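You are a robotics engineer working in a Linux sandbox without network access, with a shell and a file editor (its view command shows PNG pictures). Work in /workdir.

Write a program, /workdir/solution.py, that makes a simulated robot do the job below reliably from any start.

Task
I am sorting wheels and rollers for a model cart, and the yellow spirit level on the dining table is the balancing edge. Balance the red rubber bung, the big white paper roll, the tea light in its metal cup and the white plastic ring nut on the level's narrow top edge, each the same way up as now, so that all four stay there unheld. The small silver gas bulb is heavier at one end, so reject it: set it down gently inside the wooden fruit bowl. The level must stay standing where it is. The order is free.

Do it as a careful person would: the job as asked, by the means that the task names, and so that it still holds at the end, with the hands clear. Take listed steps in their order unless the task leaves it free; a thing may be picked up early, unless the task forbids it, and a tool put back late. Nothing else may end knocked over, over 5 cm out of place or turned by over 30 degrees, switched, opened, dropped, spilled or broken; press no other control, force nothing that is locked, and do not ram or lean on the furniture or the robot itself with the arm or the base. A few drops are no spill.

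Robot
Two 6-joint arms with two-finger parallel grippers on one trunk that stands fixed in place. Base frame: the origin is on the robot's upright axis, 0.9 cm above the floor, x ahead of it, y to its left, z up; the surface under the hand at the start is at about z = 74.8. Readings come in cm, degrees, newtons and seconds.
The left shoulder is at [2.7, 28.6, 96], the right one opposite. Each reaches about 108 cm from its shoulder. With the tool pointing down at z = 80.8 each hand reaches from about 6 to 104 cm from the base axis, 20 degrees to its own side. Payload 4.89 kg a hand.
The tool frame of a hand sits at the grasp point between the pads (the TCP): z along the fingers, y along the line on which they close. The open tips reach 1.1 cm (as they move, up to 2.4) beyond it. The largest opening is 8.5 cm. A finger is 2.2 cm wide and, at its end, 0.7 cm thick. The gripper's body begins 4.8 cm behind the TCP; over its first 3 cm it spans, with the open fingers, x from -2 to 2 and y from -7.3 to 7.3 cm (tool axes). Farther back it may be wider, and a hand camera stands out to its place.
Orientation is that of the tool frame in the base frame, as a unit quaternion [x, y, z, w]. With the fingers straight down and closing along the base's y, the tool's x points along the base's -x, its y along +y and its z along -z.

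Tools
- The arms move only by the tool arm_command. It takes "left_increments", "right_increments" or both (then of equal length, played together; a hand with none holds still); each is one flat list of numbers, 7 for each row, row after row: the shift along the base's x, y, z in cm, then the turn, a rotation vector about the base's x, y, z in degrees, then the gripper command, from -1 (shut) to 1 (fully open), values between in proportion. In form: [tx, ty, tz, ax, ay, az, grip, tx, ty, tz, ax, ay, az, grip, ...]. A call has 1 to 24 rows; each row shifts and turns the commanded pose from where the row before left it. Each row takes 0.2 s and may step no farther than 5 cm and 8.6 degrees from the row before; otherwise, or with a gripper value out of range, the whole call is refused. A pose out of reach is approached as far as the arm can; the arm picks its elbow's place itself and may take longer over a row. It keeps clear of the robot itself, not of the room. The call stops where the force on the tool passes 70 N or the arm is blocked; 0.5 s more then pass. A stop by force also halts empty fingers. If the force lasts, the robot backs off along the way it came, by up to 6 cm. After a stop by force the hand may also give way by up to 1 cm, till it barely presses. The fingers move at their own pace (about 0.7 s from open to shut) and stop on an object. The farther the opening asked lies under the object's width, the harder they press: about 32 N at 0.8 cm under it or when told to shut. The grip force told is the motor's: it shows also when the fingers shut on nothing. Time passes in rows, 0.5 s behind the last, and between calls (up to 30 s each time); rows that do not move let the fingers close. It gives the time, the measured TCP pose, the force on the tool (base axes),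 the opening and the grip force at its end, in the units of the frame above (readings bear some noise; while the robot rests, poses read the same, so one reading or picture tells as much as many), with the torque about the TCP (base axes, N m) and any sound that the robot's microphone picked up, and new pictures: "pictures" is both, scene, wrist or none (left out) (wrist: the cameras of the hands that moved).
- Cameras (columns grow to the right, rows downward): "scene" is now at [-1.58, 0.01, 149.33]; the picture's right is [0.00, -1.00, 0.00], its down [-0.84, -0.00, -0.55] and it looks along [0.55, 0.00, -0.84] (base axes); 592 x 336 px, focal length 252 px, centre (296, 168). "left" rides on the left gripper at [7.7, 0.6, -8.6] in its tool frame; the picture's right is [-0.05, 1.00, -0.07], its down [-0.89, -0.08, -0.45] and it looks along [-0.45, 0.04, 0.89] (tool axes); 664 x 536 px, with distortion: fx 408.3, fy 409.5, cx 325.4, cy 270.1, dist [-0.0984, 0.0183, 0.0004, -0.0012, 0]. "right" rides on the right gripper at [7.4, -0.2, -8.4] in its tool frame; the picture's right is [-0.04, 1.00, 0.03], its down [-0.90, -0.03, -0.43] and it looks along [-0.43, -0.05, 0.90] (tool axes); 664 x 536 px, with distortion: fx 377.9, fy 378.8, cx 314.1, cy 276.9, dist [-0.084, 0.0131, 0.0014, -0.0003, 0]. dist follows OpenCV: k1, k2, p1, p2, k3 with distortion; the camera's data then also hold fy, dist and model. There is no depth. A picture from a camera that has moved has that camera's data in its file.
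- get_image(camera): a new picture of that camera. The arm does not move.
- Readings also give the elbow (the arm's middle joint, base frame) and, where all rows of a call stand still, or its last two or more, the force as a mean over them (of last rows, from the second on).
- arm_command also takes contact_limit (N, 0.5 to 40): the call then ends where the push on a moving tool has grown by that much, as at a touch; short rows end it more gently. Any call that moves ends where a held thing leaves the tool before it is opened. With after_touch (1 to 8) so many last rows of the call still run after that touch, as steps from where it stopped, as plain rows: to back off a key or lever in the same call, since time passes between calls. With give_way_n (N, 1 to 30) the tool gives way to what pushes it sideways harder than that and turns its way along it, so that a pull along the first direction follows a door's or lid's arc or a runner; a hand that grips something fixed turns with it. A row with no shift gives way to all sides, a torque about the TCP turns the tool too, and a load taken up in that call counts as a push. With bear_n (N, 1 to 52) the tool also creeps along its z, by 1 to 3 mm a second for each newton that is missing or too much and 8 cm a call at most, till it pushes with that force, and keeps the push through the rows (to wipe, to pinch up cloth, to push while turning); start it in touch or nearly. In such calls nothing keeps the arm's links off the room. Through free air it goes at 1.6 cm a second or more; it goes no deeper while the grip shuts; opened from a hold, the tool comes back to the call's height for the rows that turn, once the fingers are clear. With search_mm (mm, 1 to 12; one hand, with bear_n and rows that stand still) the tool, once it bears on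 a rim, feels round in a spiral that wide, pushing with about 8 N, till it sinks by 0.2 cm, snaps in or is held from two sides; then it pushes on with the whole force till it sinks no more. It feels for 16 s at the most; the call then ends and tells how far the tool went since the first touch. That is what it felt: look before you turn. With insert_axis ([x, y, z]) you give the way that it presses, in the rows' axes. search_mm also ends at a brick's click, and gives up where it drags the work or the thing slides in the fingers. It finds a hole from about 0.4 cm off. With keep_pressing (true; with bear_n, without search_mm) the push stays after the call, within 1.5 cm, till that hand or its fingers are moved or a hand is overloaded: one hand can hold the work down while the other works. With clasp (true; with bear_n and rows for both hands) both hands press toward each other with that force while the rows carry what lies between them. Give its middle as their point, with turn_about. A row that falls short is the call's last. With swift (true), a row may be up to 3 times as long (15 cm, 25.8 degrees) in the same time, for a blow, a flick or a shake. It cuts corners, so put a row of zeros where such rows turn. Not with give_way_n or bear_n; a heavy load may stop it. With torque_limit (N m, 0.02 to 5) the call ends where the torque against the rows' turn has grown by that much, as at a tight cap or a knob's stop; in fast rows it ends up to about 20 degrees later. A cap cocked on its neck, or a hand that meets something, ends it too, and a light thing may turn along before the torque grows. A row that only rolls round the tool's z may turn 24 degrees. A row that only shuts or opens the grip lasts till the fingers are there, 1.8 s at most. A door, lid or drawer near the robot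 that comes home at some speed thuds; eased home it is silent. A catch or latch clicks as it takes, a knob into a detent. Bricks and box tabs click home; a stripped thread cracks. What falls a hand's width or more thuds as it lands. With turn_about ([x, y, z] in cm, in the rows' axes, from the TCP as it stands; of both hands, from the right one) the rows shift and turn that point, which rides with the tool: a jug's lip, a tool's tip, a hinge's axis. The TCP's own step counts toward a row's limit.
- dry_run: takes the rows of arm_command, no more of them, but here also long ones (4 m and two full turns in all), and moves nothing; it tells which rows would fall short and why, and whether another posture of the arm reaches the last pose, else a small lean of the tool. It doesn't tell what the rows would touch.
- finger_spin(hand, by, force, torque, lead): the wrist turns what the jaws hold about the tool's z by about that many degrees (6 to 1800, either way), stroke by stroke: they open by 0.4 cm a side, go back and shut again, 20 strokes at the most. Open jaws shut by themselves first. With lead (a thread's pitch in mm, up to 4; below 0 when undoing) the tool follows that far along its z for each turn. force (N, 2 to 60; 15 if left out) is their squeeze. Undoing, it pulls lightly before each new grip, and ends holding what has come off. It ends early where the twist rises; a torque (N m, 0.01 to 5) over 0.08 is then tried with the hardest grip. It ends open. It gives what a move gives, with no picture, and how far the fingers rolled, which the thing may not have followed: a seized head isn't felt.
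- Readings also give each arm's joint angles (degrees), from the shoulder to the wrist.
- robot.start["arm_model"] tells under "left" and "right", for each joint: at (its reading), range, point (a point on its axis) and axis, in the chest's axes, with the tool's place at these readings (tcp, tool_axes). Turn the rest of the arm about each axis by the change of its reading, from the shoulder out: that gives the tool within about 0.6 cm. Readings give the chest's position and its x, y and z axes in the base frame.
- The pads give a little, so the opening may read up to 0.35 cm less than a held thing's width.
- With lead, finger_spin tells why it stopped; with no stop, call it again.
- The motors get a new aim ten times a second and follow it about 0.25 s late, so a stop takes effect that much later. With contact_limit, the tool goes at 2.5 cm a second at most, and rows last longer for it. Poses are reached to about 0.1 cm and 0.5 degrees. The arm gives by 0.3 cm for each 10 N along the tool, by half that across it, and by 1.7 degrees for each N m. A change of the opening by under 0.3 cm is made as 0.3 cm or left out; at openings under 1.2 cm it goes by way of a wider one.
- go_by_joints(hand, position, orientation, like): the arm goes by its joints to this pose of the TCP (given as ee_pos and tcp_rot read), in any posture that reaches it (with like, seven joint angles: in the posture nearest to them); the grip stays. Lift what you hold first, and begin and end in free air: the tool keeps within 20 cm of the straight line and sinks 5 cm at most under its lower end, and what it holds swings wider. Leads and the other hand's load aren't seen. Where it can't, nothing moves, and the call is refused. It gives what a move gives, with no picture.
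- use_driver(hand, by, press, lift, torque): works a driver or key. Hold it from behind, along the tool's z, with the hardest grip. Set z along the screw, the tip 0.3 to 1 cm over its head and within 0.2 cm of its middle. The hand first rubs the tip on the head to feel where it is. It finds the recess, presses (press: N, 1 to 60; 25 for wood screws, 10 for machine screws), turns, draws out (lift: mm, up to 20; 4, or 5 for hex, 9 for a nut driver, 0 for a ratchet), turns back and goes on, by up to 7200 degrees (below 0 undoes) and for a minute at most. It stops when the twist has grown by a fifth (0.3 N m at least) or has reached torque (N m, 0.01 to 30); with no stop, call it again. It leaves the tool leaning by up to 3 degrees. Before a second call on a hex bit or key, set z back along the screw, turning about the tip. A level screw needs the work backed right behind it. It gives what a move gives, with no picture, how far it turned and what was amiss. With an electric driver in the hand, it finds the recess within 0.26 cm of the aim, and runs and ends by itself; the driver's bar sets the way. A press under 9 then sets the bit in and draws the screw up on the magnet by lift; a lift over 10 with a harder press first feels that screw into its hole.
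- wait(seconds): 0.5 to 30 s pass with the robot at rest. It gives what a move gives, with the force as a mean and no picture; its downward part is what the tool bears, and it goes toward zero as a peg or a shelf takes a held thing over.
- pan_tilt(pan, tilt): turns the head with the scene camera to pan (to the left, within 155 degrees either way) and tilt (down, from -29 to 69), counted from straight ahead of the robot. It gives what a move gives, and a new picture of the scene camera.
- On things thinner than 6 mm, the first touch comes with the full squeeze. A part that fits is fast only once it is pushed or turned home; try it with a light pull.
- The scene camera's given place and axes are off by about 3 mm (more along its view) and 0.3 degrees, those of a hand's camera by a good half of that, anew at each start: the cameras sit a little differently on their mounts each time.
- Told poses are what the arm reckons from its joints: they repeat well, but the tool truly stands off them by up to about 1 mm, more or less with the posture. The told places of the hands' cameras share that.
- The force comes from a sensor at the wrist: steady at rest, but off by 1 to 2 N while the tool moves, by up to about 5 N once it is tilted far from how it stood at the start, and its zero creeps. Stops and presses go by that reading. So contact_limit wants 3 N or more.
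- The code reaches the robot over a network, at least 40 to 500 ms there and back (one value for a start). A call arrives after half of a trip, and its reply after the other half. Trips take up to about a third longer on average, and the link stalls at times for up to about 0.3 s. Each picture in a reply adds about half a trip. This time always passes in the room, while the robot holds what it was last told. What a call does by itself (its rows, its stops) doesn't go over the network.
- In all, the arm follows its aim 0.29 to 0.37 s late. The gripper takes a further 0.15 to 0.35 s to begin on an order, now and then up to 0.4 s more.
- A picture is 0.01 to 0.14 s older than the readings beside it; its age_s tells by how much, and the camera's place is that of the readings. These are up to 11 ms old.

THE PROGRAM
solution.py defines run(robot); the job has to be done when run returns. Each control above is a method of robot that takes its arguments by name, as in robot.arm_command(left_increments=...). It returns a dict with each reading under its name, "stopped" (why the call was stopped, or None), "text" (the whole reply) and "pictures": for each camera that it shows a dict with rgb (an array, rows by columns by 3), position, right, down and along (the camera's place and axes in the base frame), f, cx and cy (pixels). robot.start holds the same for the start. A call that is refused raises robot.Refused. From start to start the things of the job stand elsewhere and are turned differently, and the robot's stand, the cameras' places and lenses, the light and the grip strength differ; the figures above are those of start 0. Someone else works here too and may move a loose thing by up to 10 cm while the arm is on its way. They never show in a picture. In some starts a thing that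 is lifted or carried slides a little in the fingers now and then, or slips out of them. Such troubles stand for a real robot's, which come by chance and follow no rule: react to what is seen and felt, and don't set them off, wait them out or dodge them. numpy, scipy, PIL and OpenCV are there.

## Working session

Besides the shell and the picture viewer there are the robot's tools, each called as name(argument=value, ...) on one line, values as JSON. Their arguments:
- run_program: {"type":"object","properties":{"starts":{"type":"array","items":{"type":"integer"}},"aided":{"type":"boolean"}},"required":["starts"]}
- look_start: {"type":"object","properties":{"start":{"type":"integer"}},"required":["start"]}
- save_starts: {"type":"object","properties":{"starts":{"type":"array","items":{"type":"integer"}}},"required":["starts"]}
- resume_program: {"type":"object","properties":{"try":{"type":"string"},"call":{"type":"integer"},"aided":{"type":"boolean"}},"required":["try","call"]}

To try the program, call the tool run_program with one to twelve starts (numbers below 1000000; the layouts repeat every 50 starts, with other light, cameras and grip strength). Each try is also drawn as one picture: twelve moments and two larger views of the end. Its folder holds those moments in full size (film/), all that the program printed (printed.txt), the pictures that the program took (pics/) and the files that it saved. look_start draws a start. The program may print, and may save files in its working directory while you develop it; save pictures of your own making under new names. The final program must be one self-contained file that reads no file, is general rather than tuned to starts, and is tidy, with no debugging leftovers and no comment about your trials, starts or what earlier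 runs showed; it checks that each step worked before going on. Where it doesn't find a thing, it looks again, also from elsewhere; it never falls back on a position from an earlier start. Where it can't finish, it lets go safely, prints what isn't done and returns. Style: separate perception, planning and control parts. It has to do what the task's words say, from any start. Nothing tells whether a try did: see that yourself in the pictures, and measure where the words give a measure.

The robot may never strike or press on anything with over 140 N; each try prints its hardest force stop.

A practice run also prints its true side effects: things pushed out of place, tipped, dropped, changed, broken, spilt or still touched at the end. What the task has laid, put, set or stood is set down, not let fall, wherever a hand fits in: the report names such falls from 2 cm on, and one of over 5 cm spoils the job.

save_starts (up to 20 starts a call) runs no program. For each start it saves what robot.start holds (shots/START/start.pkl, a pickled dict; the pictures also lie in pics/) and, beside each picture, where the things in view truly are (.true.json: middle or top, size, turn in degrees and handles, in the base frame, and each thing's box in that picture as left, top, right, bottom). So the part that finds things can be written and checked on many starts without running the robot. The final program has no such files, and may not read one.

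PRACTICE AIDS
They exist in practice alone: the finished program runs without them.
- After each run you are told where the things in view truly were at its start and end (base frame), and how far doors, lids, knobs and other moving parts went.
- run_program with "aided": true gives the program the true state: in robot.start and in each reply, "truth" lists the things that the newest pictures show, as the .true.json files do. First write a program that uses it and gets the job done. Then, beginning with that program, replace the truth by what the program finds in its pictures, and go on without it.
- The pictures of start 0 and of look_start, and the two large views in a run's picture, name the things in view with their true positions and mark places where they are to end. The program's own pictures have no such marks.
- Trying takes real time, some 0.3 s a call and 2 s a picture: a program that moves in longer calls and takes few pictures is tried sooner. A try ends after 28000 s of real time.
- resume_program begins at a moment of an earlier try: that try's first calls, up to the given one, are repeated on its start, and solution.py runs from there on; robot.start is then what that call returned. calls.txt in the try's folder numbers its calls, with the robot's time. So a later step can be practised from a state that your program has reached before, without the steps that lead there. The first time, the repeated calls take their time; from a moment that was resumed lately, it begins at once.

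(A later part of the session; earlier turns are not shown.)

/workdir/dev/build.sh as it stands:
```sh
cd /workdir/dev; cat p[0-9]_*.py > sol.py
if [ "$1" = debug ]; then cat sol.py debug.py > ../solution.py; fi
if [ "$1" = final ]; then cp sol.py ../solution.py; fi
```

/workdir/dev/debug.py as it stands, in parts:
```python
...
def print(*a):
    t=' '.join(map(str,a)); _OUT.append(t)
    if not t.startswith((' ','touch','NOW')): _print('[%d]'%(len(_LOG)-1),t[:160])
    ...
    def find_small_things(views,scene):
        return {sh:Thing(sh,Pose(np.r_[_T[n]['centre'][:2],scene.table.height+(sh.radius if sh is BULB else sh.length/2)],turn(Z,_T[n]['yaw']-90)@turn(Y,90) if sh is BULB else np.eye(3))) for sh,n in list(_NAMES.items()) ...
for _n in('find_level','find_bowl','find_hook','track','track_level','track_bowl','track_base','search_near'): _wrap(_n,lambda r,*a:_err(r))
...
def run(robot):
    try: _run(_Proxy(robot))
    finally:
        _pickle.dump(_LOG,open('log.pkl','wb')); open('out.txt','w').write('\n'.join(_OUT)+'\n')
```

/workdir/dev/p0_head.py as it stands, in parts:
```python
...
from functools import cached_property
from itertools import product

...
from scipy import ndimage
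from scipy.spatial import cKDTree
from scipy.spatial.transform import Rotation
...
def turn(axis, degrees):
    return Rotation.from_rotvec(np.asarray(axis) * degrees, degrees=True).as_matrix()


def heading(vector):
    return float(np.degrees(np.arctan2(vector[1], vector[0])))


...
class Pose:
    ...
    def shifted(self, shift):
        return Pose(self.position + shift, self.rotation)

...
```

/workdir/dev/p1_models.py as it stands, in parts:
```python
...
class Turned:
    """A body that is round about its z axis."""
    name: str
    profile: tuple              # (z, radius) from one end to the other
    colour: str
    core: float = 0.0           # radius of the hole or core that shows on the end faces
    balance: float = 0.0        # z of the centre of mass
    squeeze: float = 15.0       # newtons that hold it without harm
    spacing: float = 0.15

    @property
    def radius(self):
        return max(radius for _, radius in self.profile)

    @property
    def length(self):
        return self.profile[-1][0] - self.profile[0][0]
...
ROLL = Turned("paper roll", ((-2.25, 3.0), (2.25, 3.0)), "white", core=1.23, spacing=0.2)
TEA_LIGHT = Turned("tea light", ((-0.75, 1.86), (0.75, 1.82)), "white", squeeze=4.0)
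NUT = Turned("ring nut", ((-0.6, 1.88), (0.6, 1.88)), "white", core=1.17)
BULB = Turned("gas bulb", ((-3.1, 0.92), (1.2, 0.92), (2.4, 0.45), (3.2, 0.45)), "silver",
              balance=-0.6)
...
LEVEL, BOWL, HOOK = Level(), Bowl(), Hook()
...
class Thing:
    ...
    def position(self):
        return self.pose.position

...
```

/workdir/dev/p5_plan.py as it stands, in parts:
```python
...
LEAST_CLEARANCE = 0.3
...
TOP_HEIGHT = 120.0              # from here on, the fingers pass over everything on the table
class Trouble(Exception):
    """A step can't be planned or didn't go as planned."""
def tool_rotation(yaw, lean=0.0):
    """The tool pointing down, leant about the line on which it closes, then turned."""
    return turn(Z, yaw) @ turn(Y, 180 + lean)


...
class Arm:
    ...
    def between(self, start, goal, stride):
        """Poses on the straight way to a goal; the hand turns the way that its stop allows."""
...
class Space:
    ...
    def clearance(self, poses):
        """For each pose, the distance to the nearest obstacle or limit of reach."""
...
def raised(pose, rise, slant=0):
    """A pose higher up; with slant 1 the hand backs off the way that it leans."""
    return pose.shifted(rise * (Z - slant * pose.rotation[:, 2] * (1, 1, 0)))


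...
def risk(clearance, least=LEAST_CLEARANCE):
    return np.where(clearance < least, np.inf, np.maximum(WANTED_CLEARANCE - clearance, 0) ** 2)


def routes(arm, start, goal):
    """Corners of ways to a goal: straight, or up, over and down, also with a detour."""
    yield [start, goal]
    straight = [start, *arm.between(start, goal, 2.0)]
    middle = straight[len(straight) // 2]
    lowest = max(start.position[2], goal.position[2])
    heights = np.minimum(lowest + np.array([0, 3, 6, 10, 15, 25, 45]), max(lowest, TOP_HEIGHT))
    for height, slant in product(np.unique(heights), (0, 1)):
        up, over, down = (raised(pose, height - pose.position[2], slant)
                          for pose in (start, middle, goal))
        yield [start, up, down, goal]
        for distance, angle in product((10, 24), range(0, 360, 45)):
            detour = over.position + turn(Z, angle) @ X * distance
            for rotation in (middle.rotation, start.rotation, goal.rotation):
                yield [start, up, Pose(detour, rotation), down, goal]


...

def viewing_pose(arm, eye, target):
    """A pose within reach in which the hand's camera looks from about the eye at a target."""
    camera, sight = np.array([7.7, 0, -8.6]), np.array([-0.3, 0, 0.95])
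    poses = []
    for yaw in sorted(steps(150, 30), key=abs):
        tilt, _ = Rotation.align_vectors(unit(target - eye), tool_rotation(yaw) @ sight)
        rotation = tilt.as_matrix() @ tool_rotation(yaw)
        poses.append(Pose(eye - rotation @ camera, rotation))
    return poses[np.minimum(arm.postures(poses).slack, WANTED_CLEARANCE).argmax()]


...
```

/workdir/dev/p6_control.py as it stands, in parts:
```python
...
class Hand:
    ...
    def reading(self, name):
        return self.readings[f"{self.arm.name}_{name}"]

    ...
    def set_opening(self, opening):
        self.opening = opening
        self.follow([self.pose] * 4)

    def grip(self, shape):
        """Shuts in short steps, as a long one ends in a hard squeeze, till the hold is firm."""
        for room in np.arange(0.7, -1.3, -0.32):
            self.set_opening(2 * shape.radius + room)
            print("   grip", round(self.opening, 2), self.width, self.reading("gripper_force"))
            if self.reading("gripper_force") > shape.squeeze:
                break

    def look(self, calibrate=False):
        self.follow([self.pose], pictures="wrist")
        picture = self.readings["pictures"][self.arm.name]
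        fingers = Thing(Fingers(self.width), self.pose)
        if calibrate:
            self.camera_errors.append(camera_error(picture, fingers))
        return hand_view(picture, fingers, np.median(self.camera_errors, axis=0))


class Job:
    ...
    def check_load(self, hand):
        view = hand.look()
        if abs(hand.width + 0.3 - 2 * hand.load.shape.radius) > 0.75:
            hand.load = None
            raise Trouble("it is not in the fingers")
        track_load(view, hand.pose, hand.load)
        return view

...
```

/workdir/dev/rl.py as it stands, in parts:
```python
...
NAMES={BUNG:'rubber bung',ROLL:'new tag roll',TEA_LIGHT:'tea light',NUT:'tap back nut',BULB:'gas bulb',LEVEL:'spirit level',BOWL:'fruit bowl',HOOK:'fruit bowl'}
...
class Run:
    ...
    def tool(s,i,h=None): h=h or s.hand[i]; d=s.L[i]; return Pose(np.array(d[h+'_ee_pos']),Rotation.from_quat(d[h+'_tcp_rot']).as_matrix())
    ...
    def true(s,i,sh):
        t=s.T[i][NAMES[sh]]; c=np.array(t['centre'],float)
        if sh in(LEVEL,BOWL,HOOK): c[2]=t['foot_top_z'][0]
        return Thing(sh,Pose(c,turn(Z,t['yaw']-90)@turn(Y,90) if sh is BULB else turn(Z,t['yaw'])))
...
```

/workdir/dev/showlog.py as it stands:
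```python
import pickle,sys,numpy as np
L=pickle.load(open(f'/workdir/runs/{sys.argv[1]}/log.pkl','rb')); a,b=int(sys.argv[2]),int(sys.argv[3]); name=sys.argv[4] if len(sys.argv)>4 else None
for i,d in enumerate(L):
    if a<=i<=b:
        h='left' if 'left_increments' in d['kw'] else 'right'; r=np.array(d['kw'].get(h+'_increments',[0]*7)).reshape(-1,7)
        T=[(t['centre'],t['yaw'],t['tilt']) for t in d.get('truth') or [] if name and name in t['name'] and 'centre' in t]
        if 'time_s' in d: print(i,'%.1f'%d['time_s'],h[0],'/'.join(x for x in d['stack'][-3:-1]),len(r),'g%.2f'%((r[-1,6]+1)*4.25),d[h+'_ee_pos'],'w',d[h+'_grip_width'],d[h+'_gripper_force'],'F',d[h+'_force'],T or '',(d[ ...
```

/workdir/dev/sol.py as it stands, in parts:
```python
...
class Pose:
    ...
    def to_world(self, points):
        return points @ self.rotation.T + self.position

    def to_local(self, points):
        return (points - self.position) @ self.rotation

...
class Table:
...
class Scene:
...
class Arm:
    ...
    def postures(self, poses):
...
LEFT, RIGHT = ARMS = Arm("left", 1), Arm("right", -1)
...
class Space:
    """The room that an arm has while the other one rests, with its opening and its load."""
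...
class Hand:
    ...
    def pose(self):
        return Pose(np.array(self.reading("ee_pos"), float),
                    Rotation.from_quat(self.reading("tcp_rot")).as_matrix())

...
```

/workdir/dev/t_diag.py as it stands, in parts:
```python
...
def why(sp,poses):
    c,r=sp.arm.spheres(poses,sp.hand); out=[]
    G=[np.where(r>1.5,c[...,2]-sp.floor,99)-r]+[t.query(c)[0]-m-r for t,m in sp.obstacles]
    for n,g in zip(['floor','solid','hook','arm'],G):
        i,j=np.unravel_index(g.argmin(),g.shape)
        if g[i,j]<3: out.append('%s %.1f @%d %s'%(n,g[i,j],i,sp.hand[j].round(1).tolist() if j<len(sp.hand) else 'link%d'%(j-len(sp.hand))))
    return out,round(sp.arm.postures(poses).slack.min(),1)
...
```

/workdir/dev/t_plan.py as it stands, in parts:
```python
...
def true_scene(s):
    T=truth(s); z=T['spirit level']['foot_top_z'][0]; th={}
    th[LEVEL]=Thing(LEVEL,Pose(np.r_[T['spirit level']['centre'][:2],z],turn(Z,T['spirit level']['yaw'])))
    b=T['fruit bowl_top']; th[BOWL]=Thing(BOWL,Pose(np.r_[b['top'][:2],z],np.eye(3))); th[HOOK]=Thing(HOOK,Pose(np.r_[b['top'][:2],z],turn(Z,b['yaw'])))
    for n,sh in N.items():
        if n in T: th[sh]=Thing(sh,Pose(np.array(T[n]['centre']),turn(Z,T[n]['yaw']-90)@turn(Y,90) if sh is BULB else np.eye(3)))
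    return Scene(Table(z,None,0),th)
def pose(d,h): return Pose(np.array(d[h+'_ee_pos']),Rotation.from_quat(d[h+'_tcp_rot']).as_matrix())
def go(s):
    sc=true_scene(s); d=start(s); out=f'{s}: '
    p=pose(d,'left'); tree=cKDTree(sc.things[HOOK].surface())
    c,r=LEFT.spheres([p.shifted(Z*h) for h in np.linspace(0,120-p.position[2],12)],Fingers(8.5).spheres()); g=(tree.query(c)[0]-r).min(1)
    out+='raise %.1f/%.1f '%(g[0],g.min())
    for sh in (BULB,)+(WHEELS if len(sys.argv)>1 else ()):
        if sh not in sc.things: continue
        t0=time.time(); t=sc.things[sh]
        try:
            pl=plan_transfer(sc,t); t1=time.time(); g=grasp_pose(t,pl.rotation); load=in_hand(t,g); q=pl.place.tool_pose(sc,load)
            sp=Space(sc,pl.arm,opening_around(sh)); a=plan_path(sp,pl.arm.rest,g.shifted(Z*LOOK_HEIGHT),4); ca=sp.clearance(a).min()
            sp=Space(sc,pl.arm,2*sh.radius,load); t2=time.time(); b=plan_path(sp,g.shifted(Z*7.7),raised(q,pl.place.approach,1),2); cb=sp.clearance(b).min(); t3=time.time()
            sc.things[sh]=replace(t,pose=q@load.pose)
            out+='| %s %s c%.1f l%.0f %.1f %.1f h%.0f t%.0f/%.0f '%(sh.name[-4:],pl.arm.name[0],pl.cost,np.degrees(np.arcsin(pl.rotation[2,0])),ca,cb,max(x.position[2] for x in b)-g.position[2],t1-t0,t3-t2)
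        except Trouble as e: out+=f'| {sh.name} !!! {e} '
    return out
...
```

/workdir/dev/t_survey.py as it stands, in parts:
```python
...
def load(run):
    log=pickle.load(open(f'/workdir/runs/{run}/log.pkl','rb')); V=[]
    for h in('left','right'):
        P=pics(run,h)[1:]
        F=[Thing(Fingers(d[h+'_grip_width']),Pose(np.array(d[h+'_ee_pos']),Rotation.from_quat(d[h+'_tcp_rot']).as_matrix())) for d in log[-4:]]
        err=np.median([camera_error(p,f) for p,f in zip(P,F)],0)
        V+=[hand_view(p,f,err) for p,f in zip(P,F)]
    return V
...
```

```bash
cd /workdir/dev; grep -v grip ../runs/010_start5/out.txt | cut -c1-220 | sed -n '4p;11,$p'; python showlog.py 010_start5 38 45 bulb; python showlog.py 010_start0 113 119 roll; grep -h touch ../runs/010*/out.txt | sed 's/stopped in row \([0-9]*\).*got/\1/' | tr '\n' ' '; grep -A9 'track: tea' ../runs/010_start3/out.txt | head -12; python - <<'E'
from rl import *
from t_diag import why
R=Run('010_start5'); i=[k for k,d in enumerate(R.L) if d.get('stopped')][0]
tb=Table(R.true(i,LEVEL).position[2],np.float32([[30,-60],[130,-60],[130,100],[30,100]]),0)
sc=Scene(tb,{sh:R.true(i,sh) for sh in NAMES}); sp=Space(sc,LEFT,1.7,ignore=[BULB]); p=R.tool(i,'left')
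print(why(sp,[p])); print(sc.things[HOOK].pose.to_local(LEFT.postures([p]).joints[0]).round(1),sc.things[HOOK].pose.to_local(p.to_world(np.array([[0,0,0],[8.1,0,-10],[-4.5,0,-10.5],[0,5,-6.5],[0,-5,-6.5]]))).round(1),R.L[i]['left_moment'],R.L[i-1]['left_moment'])
E
```

```text
  [26] find_hook: banana hook e[0.15 0.01 0.1 ] a-0 sc0.34 tilt 0/0 (0.1s)
  [26] plan_transfer: gas bulb left cost 5.7 lean 10 at [-3.5 -2.   1.2] (2.7s)
  [28] track: gas bulb e[0.48 0.38 0.12] a-1 sc0.52 tilt 90/0 (0.1s)
  [30] track: gas bulb e[0.56 0.3  0.12] a1 sc0.42 tilt 90/0 (0.1s)
  [38] track_load: moved [-1.55  0.08  1.77] gas bulb e[-0.07 -0.8  -2.06] a-0 sc0.40 tilt 104/22 w1.80 (0.1s)
  [40] track_load: moved [2.13 0.1  2.  ] gas bulb e[-0.21 -0.98 10.1 ] a59 sc0.21 tilt 111/85 w1.52 (0.1s)
touch stopped in row 4 (left hand): the force on the tool changed by as much as was asked; the commanded pose now lies on the row's line, as far along as the tool got [-0.28 -0.1   1.38] [0.4, 0.0, 0.7]
  [45] track: gas bulb e[ 0.59 -0.21  0.12] a90 sc0.68 tilt 90/90 (0.1s)
  [45] plan_transfer: ring nut right cost 1.0 lean -10 at [-18.1   0.    5.2] (0.1s)
TROUBLE ring nut there is no free way for the arm
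38 72.8 l check_load/look 1 g1.58 [66.33, 9.11, 84.16] w 1.8 19.8 F [0.7, 0.6, -0.9] [([66.4, 9.6, 82.3], 168.0, 22)] 
39 77.3 l travel/move 15 g1.58 [71.4, 28.27, 91.51] w 1.72 0.0 F [0.1, -0.2, -0.4] [([71.9, 28.4, 89.5], 113.0, 33)] 
40 77.8 l check_load/look 1 g1.58 [71.41, 28.28, 91.52] w 1.52 0.0 F [-0.1, -0.6, -0.1] [([74.8, 30.3, 77.9], 51.0, 85)] stopped in row 1 (left hand): the held thing left the tool; the commanded pose is now the measured one
41 83.4 l work/set_down 24 g1.58 [72.86, 28.76, 82.17] w 1.6 0.0 F [0.1, 0.3, 0.1] [([74.7, 30.2, 77.8], 6.0, 90)] 
42 84.8 l work/set_down 20 g1.58 [73.04, 28.91, 81.2] w 1.6 0.5 F [0.4, 0.0, 0.7] [([74.7, 30.2, 77.8], -86.0, 90)] stopped in row 4 (left hand): the force on the tool changed by as much as was asked; the commanded pose now li
43 86.6 l set_down/set_opening 4 g3.24 [73.03, 28.91, 81.22] w 3.28 0.1 F [0.4, -0.3, -0.2] [([74.7, 30.2, 77.8], 6.0, 90)] 
44 89.7 l set_down/move 12 g3.24 [71.18, 28.2, 92.83] w 3.28 0.0 F [0.1, -0.1, -0.4] [([74.7, 30.2, 77.8], 6.0, 90)] 
45 90.5 l set_down/look 1 g3.24 [71.19, 28.19, 92.82] w 3.28 0.0 F [0.0, -0.2, -0.4] [([74.7, 30.2, 77.8], 6.0, 90)] 
113 231.6 r take/move 6 g5.74 [58.25, -7.91, 83.05] w 5.97 17.1 F [0.2, 0.5, -1.0] [([58.2, -7.9, 82.6], -50.0, 0)] 
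114 232.5 r check_load/look 1 g5.74 [58.24, -7.91, 83.02] w 5.97 17.8 F [-0.2, 0.6, -1.0] [([58.2, -7.9, 82.6], -50.0, 0)] 
115 235.0 r travel/move 12 g5.74 [70.73, -19.85, 84.63] w 5.71 0.1 F [0.0, 0.5, 0.0] [([66.7, -16.0, 77.0], -45.0, 0)] stopped in row 9 (right hand): the held thing left the tool; the commanded pose is now the measured one
116 235.9 r work/look 1 g5.74 [70.73, -19.85, 84.64] w 5.71 0.0 F [-0.1, 0.6, -0.3] [([66.7, -16.0, 77.0], -45.0, 0)] 
117 238.0 r work/set_opening 4 g8.40 [70.73, -19.84, 84.64] w 8.4 0.0 F [-0.1, 0.4, 0.0] [([66.7, -16.0, 77.0], -45.0, 0)] 
118 239.5 r travel/move 4 g8.40 [70.71, -19.87, 97.03] w 8.4 0.0 F [-0.2, 0.2, -0.6] [([66.7, -16.0, 77.0], -45.0, 0)] 
119 240.4 r work/look 1 g8.40 [70.73, -19.86, 97.02] w 8.4 0.0 F [-0.1, 0.1, -0.1] [([66.7, -16.0, 77.0], -45.0, 0)] 
touch 16 [ 0.14 -0.14  0.02] [-0.3, 0.2, 1.2] touch 16 [0.02 0.02 0.02] [0.0, 0.2, 0.8] touch 17 [-0.01  0.09  0.01] [0.0, -0.5, 0.6] touch 16 [0.05 0.02 0.  ] [0.0, 0.6, 1.3] touch 17 [0.04 0.07 0.01] [-0.2, 0.5, 0.2] touch 16 [ 0.08  0.1  -0.04] [0.4, -0.4, -1.1] touch 16 [ 0.08 -0.06 -0.06] [0.1, -0.7, -0.9] touch 16 [-0.05  0.02 -0.01] [0.0, 0.2, 0.0] touch 16 [-0.01  0.08  0.  ] [-0.7, 0.0, -0.3] touch 17 [ 0.02 -0.05  0.02] [0.3, -0.8, 0.2] touch 18 [ 0.05 -0.02  0.02] [0.3, -0.7, 0.4] touch 15 [-0.03  0.09  0.05] [0.0, 0.2, 1.6] touch 4 [-0.28 -0.1   1.38] [0.4, 0.0, 0.7] touch 15 [-0.07  0.04  0.02] [-0.1, 0.6, 0.5]   [67] track: tea light e[ 0.12 -0.04 -0.2 ]  sc0.55 tilt 0/0 (0.0s)
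  [69] track: tea light e[ 0.24 -0.08 -0.2 ]  sc0.47 tilt 0/0 (0.0s)
   grip 4.42 4.42 0.0
   grip 4.1 4.13 0.0
   grip 3.78 3.81 0.0
   grip 3.46 3.71 19.3
  [77] track_load: moved [-0.07  0.    0.1 ] tea light e[ 0.23  0.01 -0.34]  sc0.56 tilt 5/0 w3.71 (0.0s)
  [79] track_load: moved [-1.02 -0.1   1.18] tea light e[ 0.17  1.47 -1.13]  sc0.43 tilt 7/0 w3.71 (0.1s)
  [79] track_level: spirit level e[-0.08 -0.07 -0.15] a0.2 sc0.45 tilt 0/0 (0.0s)
touch stopped in row 16 (right hand): the force on the tool changed by as much as was asked; the commanded pose now lies on the row's line, as far along as the tool got [-0.01  0.08  0.  ] [-0.7, 0.0, -0.3]
  [83] track: tea light e[-0.03  0.22 -0.2 ]  sc0.60 tilt 0/0 (0.0s)
  [83] plan_transfer: rubber bung left cost 0.5 lean -0 at [18.1  0.   5.2] (0.2s)
(['solid 1.9 @0 [8.1, 0.0, -10.0, 2.6]', 'hook 0.9 @0 [8.1, 0.0, -10.0, 2.6]'], np.float64(2.3))
[[ -4.2 -10.1  39.7]
 [-11.5 -16.8  38.1]
 [-20.5  -6.9  38.1]
 [-45.2 -29.5  58.5]
 [-36.2 -39.4  58.5]
 [-49.9 -51.9  20.3]] [[ -2.4  -6.5  15.8]
 [  0.4  -0.8  27. ]
 [ -5.1 -12.   25.4]
 [  1.7  -9.6  22.2]
 [ -7.4  -5.3  22.2]] [0.07, -0.01, 0.01] [0.02, 0.02, 0.01]
```

```bash
cd /workdir/dev; cat > grips.py <<'E'
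import sys,glob,re
for pat in sys.argv[1:]:
  for f in sorted(glob.glob(f'/workdir/runs/{pat}/out.txt')):
    out=f.split('/')[-2]; cur=[]; name=''
    for l in open(f):
        if 'plan_transfer' in l: name=l.split()[3]+l.split()[4][0]
        if l.startswith('   grip'):
            a=l.split()[1:]
            if float(a[2])>.3: cur.append('%s>%s:%s'%tuple(a))
        elif cur: out+=' | '+name+' '+' '.join(cur); cur=[]
    print(out)
E
python grips.py '010*'
```

```text
010_start0 | bulbl 1.58>1.77:18.1 | nutr 3.5>3.76:17.0 | lightr 3.46>3.72:7.0 | bungr 3.3>3.49:4.0 2.98>3.4:12.4 2.66>3.37:19.1 | rollr 5.74>5.97:17.6 | rollr 5.74>5.97:17.2
010_start2 | bulbl 1.58>1.79:13.0 1.26>1.79:42.0
010_start3 | bulbl 1.58>1.79:17.9 | nutr 3.5>3.81:19.5 | lightr 3.46>3.71:19.3 | bungl 3.3>3.33:4.3 2.98>3.17:15.2 | rolll 5.74>5.92:21.4
010_start4 | bulbl 1.58>1.8:16.4
010_start5 | bulbl 1.58>1.8:19.3
010_start6 | bulbl 1.58>1.8:18.4
```

```bash
cd /workdir/dev; python - <<'E'
s=open('p5_plan.py').read()
a=s.index('def routes('); b=s.index('def viewing_pose')
s=s[:a]+'''def waypoints(pose):
    """Poses above and around a pose by way of which the hand may leave it."""
    headroom = max(TOP_HEIGHT - pose.position[2], 0)
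    above = [raised(pose, rise, slant) for rise, slant in product((3, 6, 10, 16, 25), (0, 1))
             if rise < headroom]
    upright = Pose(pose.position, tool_rotation(heading(pose.rotation[:, 1]) - 90))
    centres = [pose, raised(pose, min(6, headroom)), raised(upright, headroom)]
    around = [centre.shifted(turn(Z, angle) @ X * distance)
              for centre, distance, angle in product(centres, (8, 20), range(0, 360, 45))]
    return above + centres[-1:] + around


def plan_path(space, start, goal, stride):
    """A short, low path that keeps clear; a leg is checked only once a path would use it."""
    ends = space.clearance([start, goal])
    least, allowance = min(LEAST_CLEARANCE, ends.min() - 0.3), risk(ends.min(), -np.inf) / 2
    nodes = waypoints(start) + waypoints(goal)
    nodes = [start, goal, *compress(nodes, space.clearance(nodes) > least)]
    positions = np.array([node.position for node in nodes]) * (1, 1, 2)
    costs = 3 + np.linalg.norm(positions - positions[:, None], axis=2)
    legs = {}
    while len(legs) < 1500:
        total, before = dijkstra(costs, indices=0, return_predecessors=True)
        if total[1] == np.inf:
            break
        route = [(before[1], 1)]
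        while route[0][0]:
            route.insert(0, (before[route[0][0]], route[0][0]))
        if all(leg in legs for leg in route):
            return [pose for leg in route for pose in legs[leg]]
        for i, j in set(route) - set(legs):
            legs[i, j] = space.arm.between(nodes[i], nodes[j], stride)
            risks = risk(space.clearance(space.arm.between(nodes[i], nodes[j], 1.5)), least)
            costs[i, j] += 1.5 * np.maximum(risks - allowance, 0).sum()
    raise Trouble("there is no free way for the arm")


'''+s[b:]
open('p5_plan.py','w').write(s)
s=open('p0_head.py').read()
s=s.replace("import product","import compress, product").replace("from scipy.spatial import cKDTree","from scipy.sparse.csgraph import dijkstra\nfrom scipy.spatial import cKDTree")
open('p0_head.py','w').write(s)
s=open('p1_models.py').read()
s=s.replace("    squeeze: float = 15.0       # newtons that hold it without harm\n","    fragile: bool = False\n").replace("squeeze=4.0","fragile=True")
open('p1_models.py','w').write(s)
s=open('p6_control.py').read()
a=s.index('        for room in np.arange(0.7'); b=s.index('    def look(')
s=s[:a]+'''        first, step, firm = (0.25, 0.05, 3.2) if shape.fragile else (0.38, 0.32, 9.0)
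        self.set_opening(2 * shape.radius + 1.0)
        for opening in 2 * shape.radius + np.arange(first, -1.0, -step):
            if step < 0.3:      # the fingers make no shorter move than that, so they back off first
                self.set_opening(opening + 0.38)
            self.set_opening(opening)
            print("   grip", round(self.opening, 2), self.width, self.reading("gripper_force"))
            if self.reading("gripper_force") > firm:
                break

'''+s[b:]
s=s.replace("if abs(hand.width + 0.3 - 2 * hand.load.shape.radius) > 0.75:","if hand.reading('gripper_force') < 1:")
open('p6_control.py','w').write(s)
s=open('debug.py').read()
s=s.replace("    finally:\n","    except Exception as e: _OUT.append(_tb.format_exc()); _print('CRASH',repr(e),[(f.name,f.lineno) for f in _tb.extract_tb(e.__traceback__)[-3:]])\n    finally:\n")
open('debug.py','w').write(s)
s=open('t_plan.py').read()
s=s.replace("Table(z,None,0)","Table(z,np.float32([[x0,-60],[130,-60],[130,100],[x0,100]]),0)").replace("    return Scene(","    x0=min(40,min(t.position[0] for t in th.values())-8,th[BOWL].position[0]-24)\n    return Scene(")
s=s.replace("cb=sp.clearance(b).min(); t3=time.time()","cb=sp.clearance(b).min(); sp=Space(sc,pl.arm,3.3,ignore=[sh]); ca=sp.clearance(plan_path(sp,b[-1],pl.arm.rest,3)).min(); t3=time.time()")
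open('t_plan.py','w').write(s)
E
sh build.sh debug;  time python t_plan.py | tail -n +3| cut -d'|' -f2 | cat -n | paste - - -
```

```text
     1	 bulb l c5.4 l10 1.9 1.4 h14 t4/0 	     2	 bulb l c4.9 l10 2.0 0.9 h13 t3/0 	     3	 bulb l c5.2 l10 2.3 1.0 h13 t3/0 
     4	 bulb l c5.8 l10 0.8 1.2 h14 t2/0 	     5	 bulb l c5.0 l10 1.9 1.0 h13 t3/0 	     6	 bulb l c5.7 l10 2.1 1.0 h13 t3/0 
     7	 bulb l c5.2 l10 1.7 1.1 h13 t3/0 	     8	 bulb l c5.6 l10 2.1 0.9 h13 t4/0 	     9	 bulb r c5.3 l10 2.1 1.4 h13 t4/0 
    10	 bulb l c5.4 l10 2.1 1.2 h13 t2/0 	    11	 bulb r c5.2 l10 1.9 1.0 h13 t2/0 	    12	 bulb l c5.8 l-10 2.3 2.4 h14 t3/0 
    13	 bulb l c6.4 l30 1.8 1.1 h13 t1/0 	    14	 bulb l c5.6 l10 2.3 1.0 h13 t3/0 	    15	 bulb l c5.7 l10 1.6 0.8 h13 t3/0 
    16	 bulb l c5.0 l10 0.9 1.2 h13 t4/0 	    17	 bulb l c5.4 l10 1.9 1.0 h13 t3/0 	    18	 bulb l c7.6 l30 1.8 0.8 h13 t3/0 
    19	 bulb l c6.0 l10 1.6 0.9 h13 t2/0 	    20	 bulb l c5.8 l10 1.5 0.8 h13 t3/0 	    21	 bulb l c5.2 l10 1.7 1.1 h13 t3/0 
    22	 bulb l c6.2 l-10 2.4 1.9 h13 t3/0 	    23	 bulb l c5.2 l10 1.6 1.2 h13 t3/0 	    24	 bulb l c6.0 l-10 2.0 1.9 h13 t3/0 
    25	 bulb l c5.7 l10 1.2 0.9 h13 t3/0 	    26	 bulb r c5.2 l10 1.4 0.9 h13 t4/0 	    27	 bulb l c9.5 l-20 3.0 2.3 h19 t3/1 
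    28	 bulb r c7.4 l10 1.4 0.7 h13 t2/0 	    29	 bulb l c6.5 l-10 2.4 2.3 h13 t2/0 	    30	 bulb l c5.2 l10 2.0 1.1 h13 t3/0 
    31	 bulb l c8.2 l-20 1.5 1.0 h13 t3/0 	    32	 bulb l c8.7 l30 2.1 1.1 h19 t3/1 	    33	 bulb l c6.0 l-10 2.3 2.5 h13 t4/0 
    34	 bulb l c5.5 l10 2.1 0.9 h13 t4/0 	    35	 bulb l c5.1 l10 2.1 1.0 h13 t3/1 	    36	 bulb l c5.2 l10 2.2 1.2 h13 t4/0 
    37	 bulb r c5.5 l10 2.2 1.1 h13 t3/0 	    38	 bulb l c5.3 l10 2.2 1.2 h13 t4/0 	
real	1m2.536s
user	2m0.299s
sys	0m0.437s
```

```bash
cd /workdir/dev; sed -i "s/scene.table.height+(sh.radius if sh is BULB else sh.length\/2)/_T[n]['centre'][2]+scene.table.height-_T['spirit level']['foot_top_z'][0]/" debug.py; sh build.sh debug
```

```text
(no output)
```

run_program(starts=[7,8,9,10,11,12,13,15,17,26,27,31], aided=true)

```text
start 7: the program ran to its end; ended at 320 s after 159 calls; force stops 0; side effects: none; picture: runs/011_start7/film.png
truly, at the start (base frame, cm): rubber bung middle [37.4, -4.0, 77.1], turned 106.0 degrees; spirit level middle [69.9, -18.1, 78.3], turned 88.0 degrees; new tag roll middle [63.3, -7.2, 77.9], turned -72.0 degrees; tea light middle [56.5, -37.5, 76.4], turned 22.0 degrees; tap back nut middle [53.9, -15.3, 76.3], turned -72.0 degrees; gas bulb middle [48.3, 13.8, 76.6], turned -86.0 degrees; fruit bowl top [72.3, 39.7, 76.9], turned -54.0 degrees; fruit bowl middle [72.3, 39.7, 94.0], turned -54.0 degrees; lip balm middle [93.1, -38.3, 77.2], turned -103.0 degrees; comb middle [83.6, 7.7, 75.9], turned -40.0 degrees
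truly, at the end (base frame, cm): rubber bung middle [69.8, -24.4, 82.3], turned 103.0 degrees; spirit level middle [69.9, -18.1, 78.3], turned 88.0 degrees; new tag roll middle [70.1, -11.8, 83.1], turned 6.0 degrees; tea light middle [69.1, -36.2, 81.6], turned 19.0 degrees; tap back nut middle [70.6, -0.1, 81.5], turned -75.0 degrees; gas bulb middle [71.0, 37.2, 77.7], turned 150.0 degrees; fruit bowl top [72.3, 39.7, 76.9], turned -54.0 degrees; fruit bowl middle [72.3, 39.7, 94.0], turned -54.0 degrees

start 8: the program ran to its end; ended at 348 s after 164 calls; force stops 0; side effects: none; picture: runs/011_start8/film.png
truly, at the start (base frame, cm): rubber bung middle [67.8, -12.2, 76.7], turned -86.0 degrees; spirit level middle [77.1, -10.1, 77.9], turned -86.0 degrees; new tag roll middle [47.0, -4.1, 77.6], turned -71.0 degrees; tea light middle [72.4, -37.5, 76.1], turned -86.0 degrees; tap back nut middle [66.9, -32.5, 75.9], turned -137.0 degrees; gas bulb middle [56.1, -0.6, 76.2], turned -23.0 degrees; fruit bowl top [55.4, 40.7, 76.5], turned 139.0 degrees; fruit bowl middle [55.4, 40.7, 93.7], turned 139.0 degrees; lip balm middle [97.7, -33.8, 76.8], turned -132.0 degrees; comb middle [89.3, 17.7, 75.6], turned -21.0 degrees
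truly, at the end (base frame, cm): rubber bung middle [76.6, -3.8, 81.9], turned -121.0 degrees; spirit level middle [77.1, -10.1, 77.9], turned -86.0 degrees; new tag roll middle [75.8, 8.0, 82.8], turned -66.0 degrees; tea light middle [77.6, -16.4, 81.3], turned -81.0 degrees; tap back nut middle [78.5, -28.2, 81.1], turned -143.0 degrees; gas bulb middle [53.7, 37.7, 77.4], turned -10.0 degrees; fruit bowl top [55.4, 40.7, 76.5], turned 139.0 degrees; fruit bowl middle [55.4, 40.7, 93.7], turned 139.0 degrees

start 9: the program ran to its end; ended at 428 s after 207 calls; force stops 0; side effects: none; picture: runs/011_start9/film.png
truly, at the start (base frame, cm): rubber bung middle [35.4, -0.9, 77.2], turned 140.0 degrees; spirit level middle [64.5, -18.5, 78.4], turned -93.0 degrees; new tag roll middle [46.3, 0.5, 78.1], turned -99.0 degrees; tea light middle [53.0, -17.0, 76.6], turned -80.0 degrees; tap back nut middle [71.9, -41.7, 76.4], turned 2.0 degrees; gas bulb middle [40.2, 31.3, 76.7], turned -151.0 degrees; fruit bowl top [68.7, 34.1, 77.0], turned -72.0 degrees; fruit bowl middle [68.7, 34.1, 94.1], turned -72.0 degrees; comb middle [79.7, 3.9, 76.1], turned -80.0 degrees; lip balm middle [89.9, -38.6, 77.3], turned -76.0 degrees
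truly, at the end (base frame, cm): rubber bung middle [65.6, -0.4, 82.4], turned 167.0 degrees; spirit level middle [64.5, -18.5, 78.4], turned -93.0 degrees; new tag roll middle [64.1, -24.9, 83.3], turned -103.0 degrees; tea light middle [65.0, -12.1, 81.8], turned -84.0 degrees; tap back nut middle [63.5, -36.7, 81.6], turned -33.0 degrees; gas bulb middle [64.0, 34.1, 77.9], turned 70.0 degrees; fruit bowl top [68.7, 34.1, 77.0], turned -72.0 degrees; fruit bowl middle [68.7, 34.1, 94.1], turned -72.0 degrees
[52] TROUBLE ring nut it is not where it was
[61] TROUBLE tea light it is not where it was
[97] TROUBLE paper roll the left arm stopped short (stopped in row 7 (left hand): the held thing left the tool; the commanded pose is now the measured one)
[106] TROUBLE ring nut it is not where it was

start 10: the program ran to its end; ended at 334 s after 164 calls; force stops 0; side effects: none; picture: runs/011_start10/film.png
truly, at the start (base frame, cm): rubber bung middle [46.1, -6.4, 76.2], turned -51.0 degrees; spirit level middle [69.3, -14.4, 77.4], turned -92.0 degrees; new tag roll middle [38.1, 5.1, 77.1], turned 38.0 degrees; tea light middle [36.1, -17.1, 75.6], turned 128.0 degrees; tap back nut middle [71.3, -42.2, 75.4], turned -88.0 degrees; gas bulb middle [50.0, 4.8, 75.7], turned -110.0 degrees; fruit bowl top [55.6, 40.4, 76.0], turned 13.0 degrees; fruit bowl middle [55.6, 40.4, 93.2], turned 13.0 degrees; comb middle [89.9, 10.6, 75.1], turned -71.0 degrees
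truly, at the end (base frame, cm): rubber bung middle [69.6, -8.1, 81.4], turned -53.0 degrees; spirit level middle [69.3, -14.4, 77.4], turned -92.0 degrees; new tag roll middle [69.8, 3.8, 82.3], turned 35.0 degrees; tea light middle [69.1, -20.4, 80.8], turned 126.0 degrees; tap back nut middle [68.6, -32.4, 80.6], turned -91.0 degrees; gas bulb middle [55.4, 35.8, 76.9], turned 170.0 degrees; fruit bowl top [55.6, 40.4, 76.0], turned 13.0 degrees; fruit bowl middle [55.6, 40.4, 93.2], turned 13.0 degrees

start 11: the program ran to its end; ended at 326 s after 165 calls; force stops 0; side effects: none; picture: runs/011_start11/film.png
truly, at the start (base frame, cm): rubber bung middle [37.7, -2.5, 77.4], turned -73.0 degrees; spirit level middle [68.1, -10.6, 78.6], turned -72.0 degrees; new tag roll middle [51.1, -2.6, 78.3], turned -92.0 degrees; tea light middle [55.3, -11.2, 76.8], turned 146.0 degrees; tap back nut middle [78.7, -35.8, 76.6], turned -91.0 degrees; gas bulb middle [52.0, 14.4, 76.9], turned 92.0 degrees; fruit bowl top [55.7, 36.1, 77.2], turned 81.0 degrees; fruit bowl middle [55.7, 36.1, 94.4], turned 81.0 degrees; lip balm middle [94.5, -27.4, 77.5], turned -62.0 degrees
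truly, at the end (base frame, cm): rubber bung middle [62.5, 6.9, 82.6], turned -75.0 degrees; spirit level middle [68.1, -10.6, 78.6], turned -72.0 degrees; new tag roll middle [70.1, -16.2, 83.5], turned -93.0 degrees; tea light middle [66.1, -4.3, 82.0], turned 144.0 degrees; tap back nut middle [73.6, -27.6, 81.8], turned -92.0 degrees; gas bulb middle [51.6, 35.6, 78.1], turned 90.0 degrees; fruit bowl top [55.7, 36.1, 77.2], turned 81.0 degrees; fruit bowl middle [55.7, 36.1, 94.4], turned 81.0 degrees

start 12: the program ran to its end; ended at 354 s after 182 calls; force stops 0; side effects: tag roll tipped; picture: runs/011_start12/film.png
truly, at the start (base frame, cm): rubber bung middle [70.8, 0.3, 77.7], turned -151.0 degrees; spirit level middle [77.6, -1.3, 78.9], turned -85.0 degrees; new tag roll middle [53.5, -12.7, 78.6], turned 150.0 degrees; tea light middle [57.2, 8.5, 77.1], turned 162.0 degrees; tap back nut middle [44.8, -22.7, 76.9], turned 126.0 degrees; gas bulb middle [44.0, 44.0, 77.2], turned 14.0 degrees; fruit bowl top [72.5, 51.0, 77.5], turned -54.0 degrees; fruit bowl middle [72.5, 51.0, 94.6], turned -54.0 degrees
truly, at the end (base frame, cm): rubber bung middle [78.7, -7.7, 82.9], turned -59.0 degrees; spirit level middle [78.0, -1.3, 78.9], turned -84.0 degrees; new tag roll middle [75.9, -19.8, 80.2], turned 120.0 degrees; tea light middle [77.5, 4.7, 82.3], turned 168.0 degrees; tap back nut middle [72.8, -20.1, 76.9], turned 158.0 degrees; gas bulb middle [68.9, 53.4, 78.4], turned 10.0 degrees; fruit bowl top [72.5, 51.0, 77.5], turned -54.0 degrees; fruit bowl middle [72.5, 51.0, 94.6], turned -54.0 degrees
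[59] TROUBLE ring nut the right arm stopped short (stopped in row 17 (right hand): the held thing left the tool; the commanded pose is now the measured one)
[143] TROUBLE ring nut it is not where it was
[151] TROUBLE ring nut it is not where it was

start 13: the program ran to its end; ended at 405 s after 204 calls; force stops 0; side effects: tea light broken; picture: runs/011_start13/film.png
truly, at the start (base frame, cm): rubber bung middle [51.2, 5.2, 76.2], turned -167.0 degrees; spirit level middle [77.6, -0.4, 77.4], turned -84.0 degrees; new tag roll middle [69.5, -15.5, 77.0], turned -136.0 degrees; tea light middle [65.7, 10.8, 75.5], turned -68.0 degrees; tap back nut middle [54.6, -0.6, 75.4], turned -83.0 degrees; gas bulb middle [41.0, 8.5, 75.7], turned -101.0 degrees; fruit bowl top [58.7, 44.7, 76.0], turned 102.0 degrees; fruit bowl middle [58.7, 44.7, 93.1], turned 102.0 degrees; comb middle [92.8, 25.3, 75.0], turned 37.0 degrees
truly, at the end (base frame, cm): rubber bung middle [79.5, -18.2, 81.4], turned -161.0 degrees; spirit level middle [77.6, -0.4, 77.4], turned -84.0 degrees; new tag roll middle [75.8, 18.0, 82.2], turned -36.0 degrees; tea light middle [78.3, -6.8, 80.7], turned -71.0 degrees; tap back nut middle [77.0, 5.8, 80.6], turned -117.0 degrees; gas bulb middle [55.5, 42.7, 76.8], turned -49.0 degrees; fruit bowl top [58.7, 44.7, 76.0], turned 102.0 degrees; fruit bowl middle [58.7, 44.7, 93.1], turned 102.0 degrees
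[30] TROUBLE gas bulb it is not where it was
[133] TROUBLE paper roll the left arm stopped short (stopped in row 9 (left hand): the held thing left the tool; the commanded pose is now the measured one)

start 15: the program ran to its end; ended at 326 s after 165 calls; force stops 0; side effects: tap back nut tipped; picture: runs/011_start15/film.png
truly, at the start (base frame, cm): rubber bung middle [72.4, 18.6, 76.5], turned 126.0 degrees; spirit level middle [77.8, -9.2, 77.7], turned -89.0 degrees; new tag roll middle [43.7, -2.7, 77.4], turned -97.0 degrees; tea light middle [52.6, -16.0, 75.9], turned 127.0 degrees; tap back nut middle [43.7, -40.3, 75.7], turned -75.0 degrees; gas bulb middle [47.3, 20.7, 76.0], turned 21.0 degrees; fruit bowl top [74.1, 42.1, 76.3], turned -66.0 degrees; fruit bowl middle [74.1, 42.1, 93.5], turned -66.0 degrees
truly, at the end (base frame, cm): rubber bung middle [77.5, 8.8, 81.7], turned 116.0 degrees; spirit level middle [77.8, -9.2, 77.7], turned -89.0 degrees; new tag roll middle [77.8, -3.0, 82.6], turned -97.0 degrees; tea light middle [77.9, -15.6, 81.1], turned 127.0 degrees; tap back nut middle [56.5, -30.1, 75.7], turned 120.0 degrees; gas bulb middle [69.7, 42.3, 77.2], turned 70.0 degrees; fruit bowl top [74.1, 42.1, 76.3], turned -66.0 degrees; fruit bowl middle [74.1, 42.1, 93.5], turned -66.0 degrees
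[59] TROUBLE ring nut the right arm stopped short (stopped in row 11 (right hand): the held thing left the tool; the commanded pose is now the measured one)
[97] TROUBLE rubber bung it is not where it was

start 17: the program ran to its end; ended at 329 s after 163 calls; force stops 0; side effects: none; picture: runs/011_start17/film.png
truly, at the start (base frame, cm): rubber bung middle [38.2, 18.4, 76.5], turned -61.0 degrees; spirit level middle [65.2, -9.5, 77.7], turned -102.0 degrees; new tag roll middle [32.7, -3.5, 77.3], turned -10.0 degrees; tea light middle [30.6, -14.6, 75.8], turned 79.0 degrees; tap back nut middle [45.8, -21.4, 75.7], turned -10.0 degrees; gas bulb middle [35.1, 27.5, 76.0], turned -17.0 degrees; fruit bowl top [56.1, 45.2, 76.3], turned -100.0 degrees; lip balm middle [84.4, -43.5, 76.6], turned -94.0 degrees; fruit bowl middle [56.1, 45.2, 93.4], turned -100.0 degrees; memory stick middle [99.3, -44.5, 75.6], turned 7.0 degrees
truly, at the end (base frame, cm): rubber bung middle [69.1, 8.3, 81.7], turned -63.0 degrees; spirit level middle [65.2, -9.5, 77.7], turned -102.0 degrees; new tag roll middle [66.5, -3.5, 82.5], turned -8.0 degrees; tea light middle [61.3, -27.3, 81.0], turned 76.0 degrees; tap back nut middle [64.1, -15.5, 80.9], turned -12.0 degrees; gas bulb middle [56.6, 49.5, 77.2], turned -49.0 degrees; fruit bowl top [56.1, 45.2, 76.3], turned -100.0 degrees; fruit bowl middle [56.1, 45.2, 93.4], turned -100.0 degrees

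start 26: the program ran to its end; ended at 332 s after 170 calls; force stops 0; side effects: none; picture: runs/011_start26/film.png
truly, at the start (base frame, cm): rubber bung middle [66.7, -5.3, 76.5], turned 178.0 degrees; spirit level middle [71.8, -1.6, 77.7], turned -83.0 degrees; new tag roll middle [42.1, 0.4, 77.3], turned -31.0 degrees; tea light middle [56.3, -36.7, 75.8], turned -7.0 degrees; tap back nut middle [46.9, -43.6, 75.7], turned -20.0 degrees; gas bulb middle [40.8, 18.4, 76.0], turned -101.0 degrees; fruit bowl top [49.3, 52.4, 76.3], turned -121.0 degrees; lip balm middle [94.2, -19.9, 76.6], turned -51.0 degrees; fruit bowl middle [49.3, 52.4, 93.4], turned -121.0 degrees; comb middle [89.0, 24.2, 75.4], turned -45.0 degrees
truly, at the end (base frame, cm): rubber bung middle [71.1, 4.8, 81.7], turned 94.0 degrees; spirit level middle [71.8, -1.6, 77.7], turned -83.0 degrees; new tag roll middle [69.7, 16.4, 82.5], turned -34.0 degrees; tea light middle [72.5, -7.7, 81.0], turned -11.0 degrees; tap back nut middle [73.9, -19.5, 80.9], turned -24.0 degrees; gas bulb middle [47.3, 55.9, 77.1], turned 10.0 degrees; fruit bowl top [49.3, 52.4, 76.3], turned -121.0 degrees; fruit bowl middle [49.3, 52.4, 93.4], turned -121.0 degrees
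[30] TROUBLE gas bulb it is not where it was

start 27: the program ran to its end; ended at 373 s after 190 calls; force stops 0; side effects: none; picture: runs/011_start27/film.png
truly, at the start (base frame, cm): rubber bung middle [61.6, 11.2, 76.6], turned -138.0 degrees; spirit level middle [71.5, -3.5, 77.8], turned -77.0 degrees; new tag roll middle [39.7, 12.1, 77.5], turned 156.0 degrees; tea light middle [71.7, -36.3, 76.0], turned 7.0 degrees; tap back nut middle [54.8, -4.4, 75.8], turned 144.0 degrees; gas bulb middle [52.6, 19.6, 76.1], turned 32.0 degrees; fruit bowl top [52.7, 41.2, 76.4], turned -161.0 degrees; fruit bowl middle [52.7, 41.2, 93.6], turned -161.0 degrees; comb middle [85.0, 18.8, 75.5], turned 34.0 degrees; lip balm middle [98.1, -27.6, 76.7], turned -57.0 degrees
truly, at the end (base frame, cm): rubber bung middle [67.3, 14.1, 81.8], turned 135.0 degrees; spirit level middle [71.5, -3.5, 77.8], turned -77.0 degrees; new tag roll middle [70.1, 2.5, 82.7], turned 163.0 degrees; tea light middle [75.8, -21.3, 81.2], turned 12.0 degrees; tap back nut middle [73.1, -9.8, 81.0], turned 148.0 degrees; gas bulb middle [52.7, 37.2, 77.3], turned 79.0 degrees; fruit bowl top [52.7, 41.2, 76.4], turned -161.0 degrees; fruit bowl middle [52.7, 41.2, 93.6], turned -161.0 degrees
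[38] TROUBLE gas bulb the right arm stopped short (stopped in row 6 (right hand): the held thing left the tool; the commanded pose is now the measured one)
[47] TROUBLE ring nut it is not where it was

start 31: the program ran to its end; ended at 417 s after 188 calls; force stops 0; side effects: none; picture: runs/011_start31/film.png
truly, at the start (base frame, cm): rubber bung middle [39.7, 13.9, 76.9], turned -52.0 degrees; spirit level middle [65.2, -2.1, 78.1], turned 82.0 degrees; new tag roll middle [41.9, -22.6, 77.8], turned 47.0 degrees; tea light middle [56.0, -30.1, 76.3], turned -103.0 degrees; tap back nut middle [60.8, -37.6, 76.1], turned -52.0 degrees; gas bulb middle [37.2, 7.4, 76.4], turned -86.0 degrees; fruit bowl top [53.5, 44.6, 76.7], turned 54.0 degrees; fruit bowl middle [53.5, 44.6, 93.8], turned 54.0 degrees; comb middle [91.4, 8.0, 75.8], turned -75.0 degrees; lip balm middle [88.9, -36.1, 77.0], turned -99.0 degrees
truly, at the end (base frame, cm): rubber bung middle [67.8, 15.8, 82.1], turned -50.0 degrees; spirit level middle [65.2, -2.1, 78.1], turned 82.0 degrees; new tag roll middle [64.4, -8.4, 83.0], turned 49.0 degrees; tea light middle [62.7, -19.9, 81.5], turned -31.0 degrees; tap back nut middle [62.3, -30.6, 76.1], turned -42.0 degrees; gas bulb middle [51.2, 40.8, 77.6], turned 149.0 degrees; fruit bowl top [53.5, 44.6, 76.7], turned 54.0 degrees; fruit bowl middle [53.5, 44.6, 93.8], turned 54.0 degrees
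[31] TROUBLE gas bulb it is not where it was
[49] TROUBLE ring nut the right arm stopped short (stopped in row 7 (right hand): the held thing left the tool; the commanded pose is now the measured one)
[149] TROUBLE ring nut it is not where it was
[157] TROUBLE ring nut it is not where it was
```

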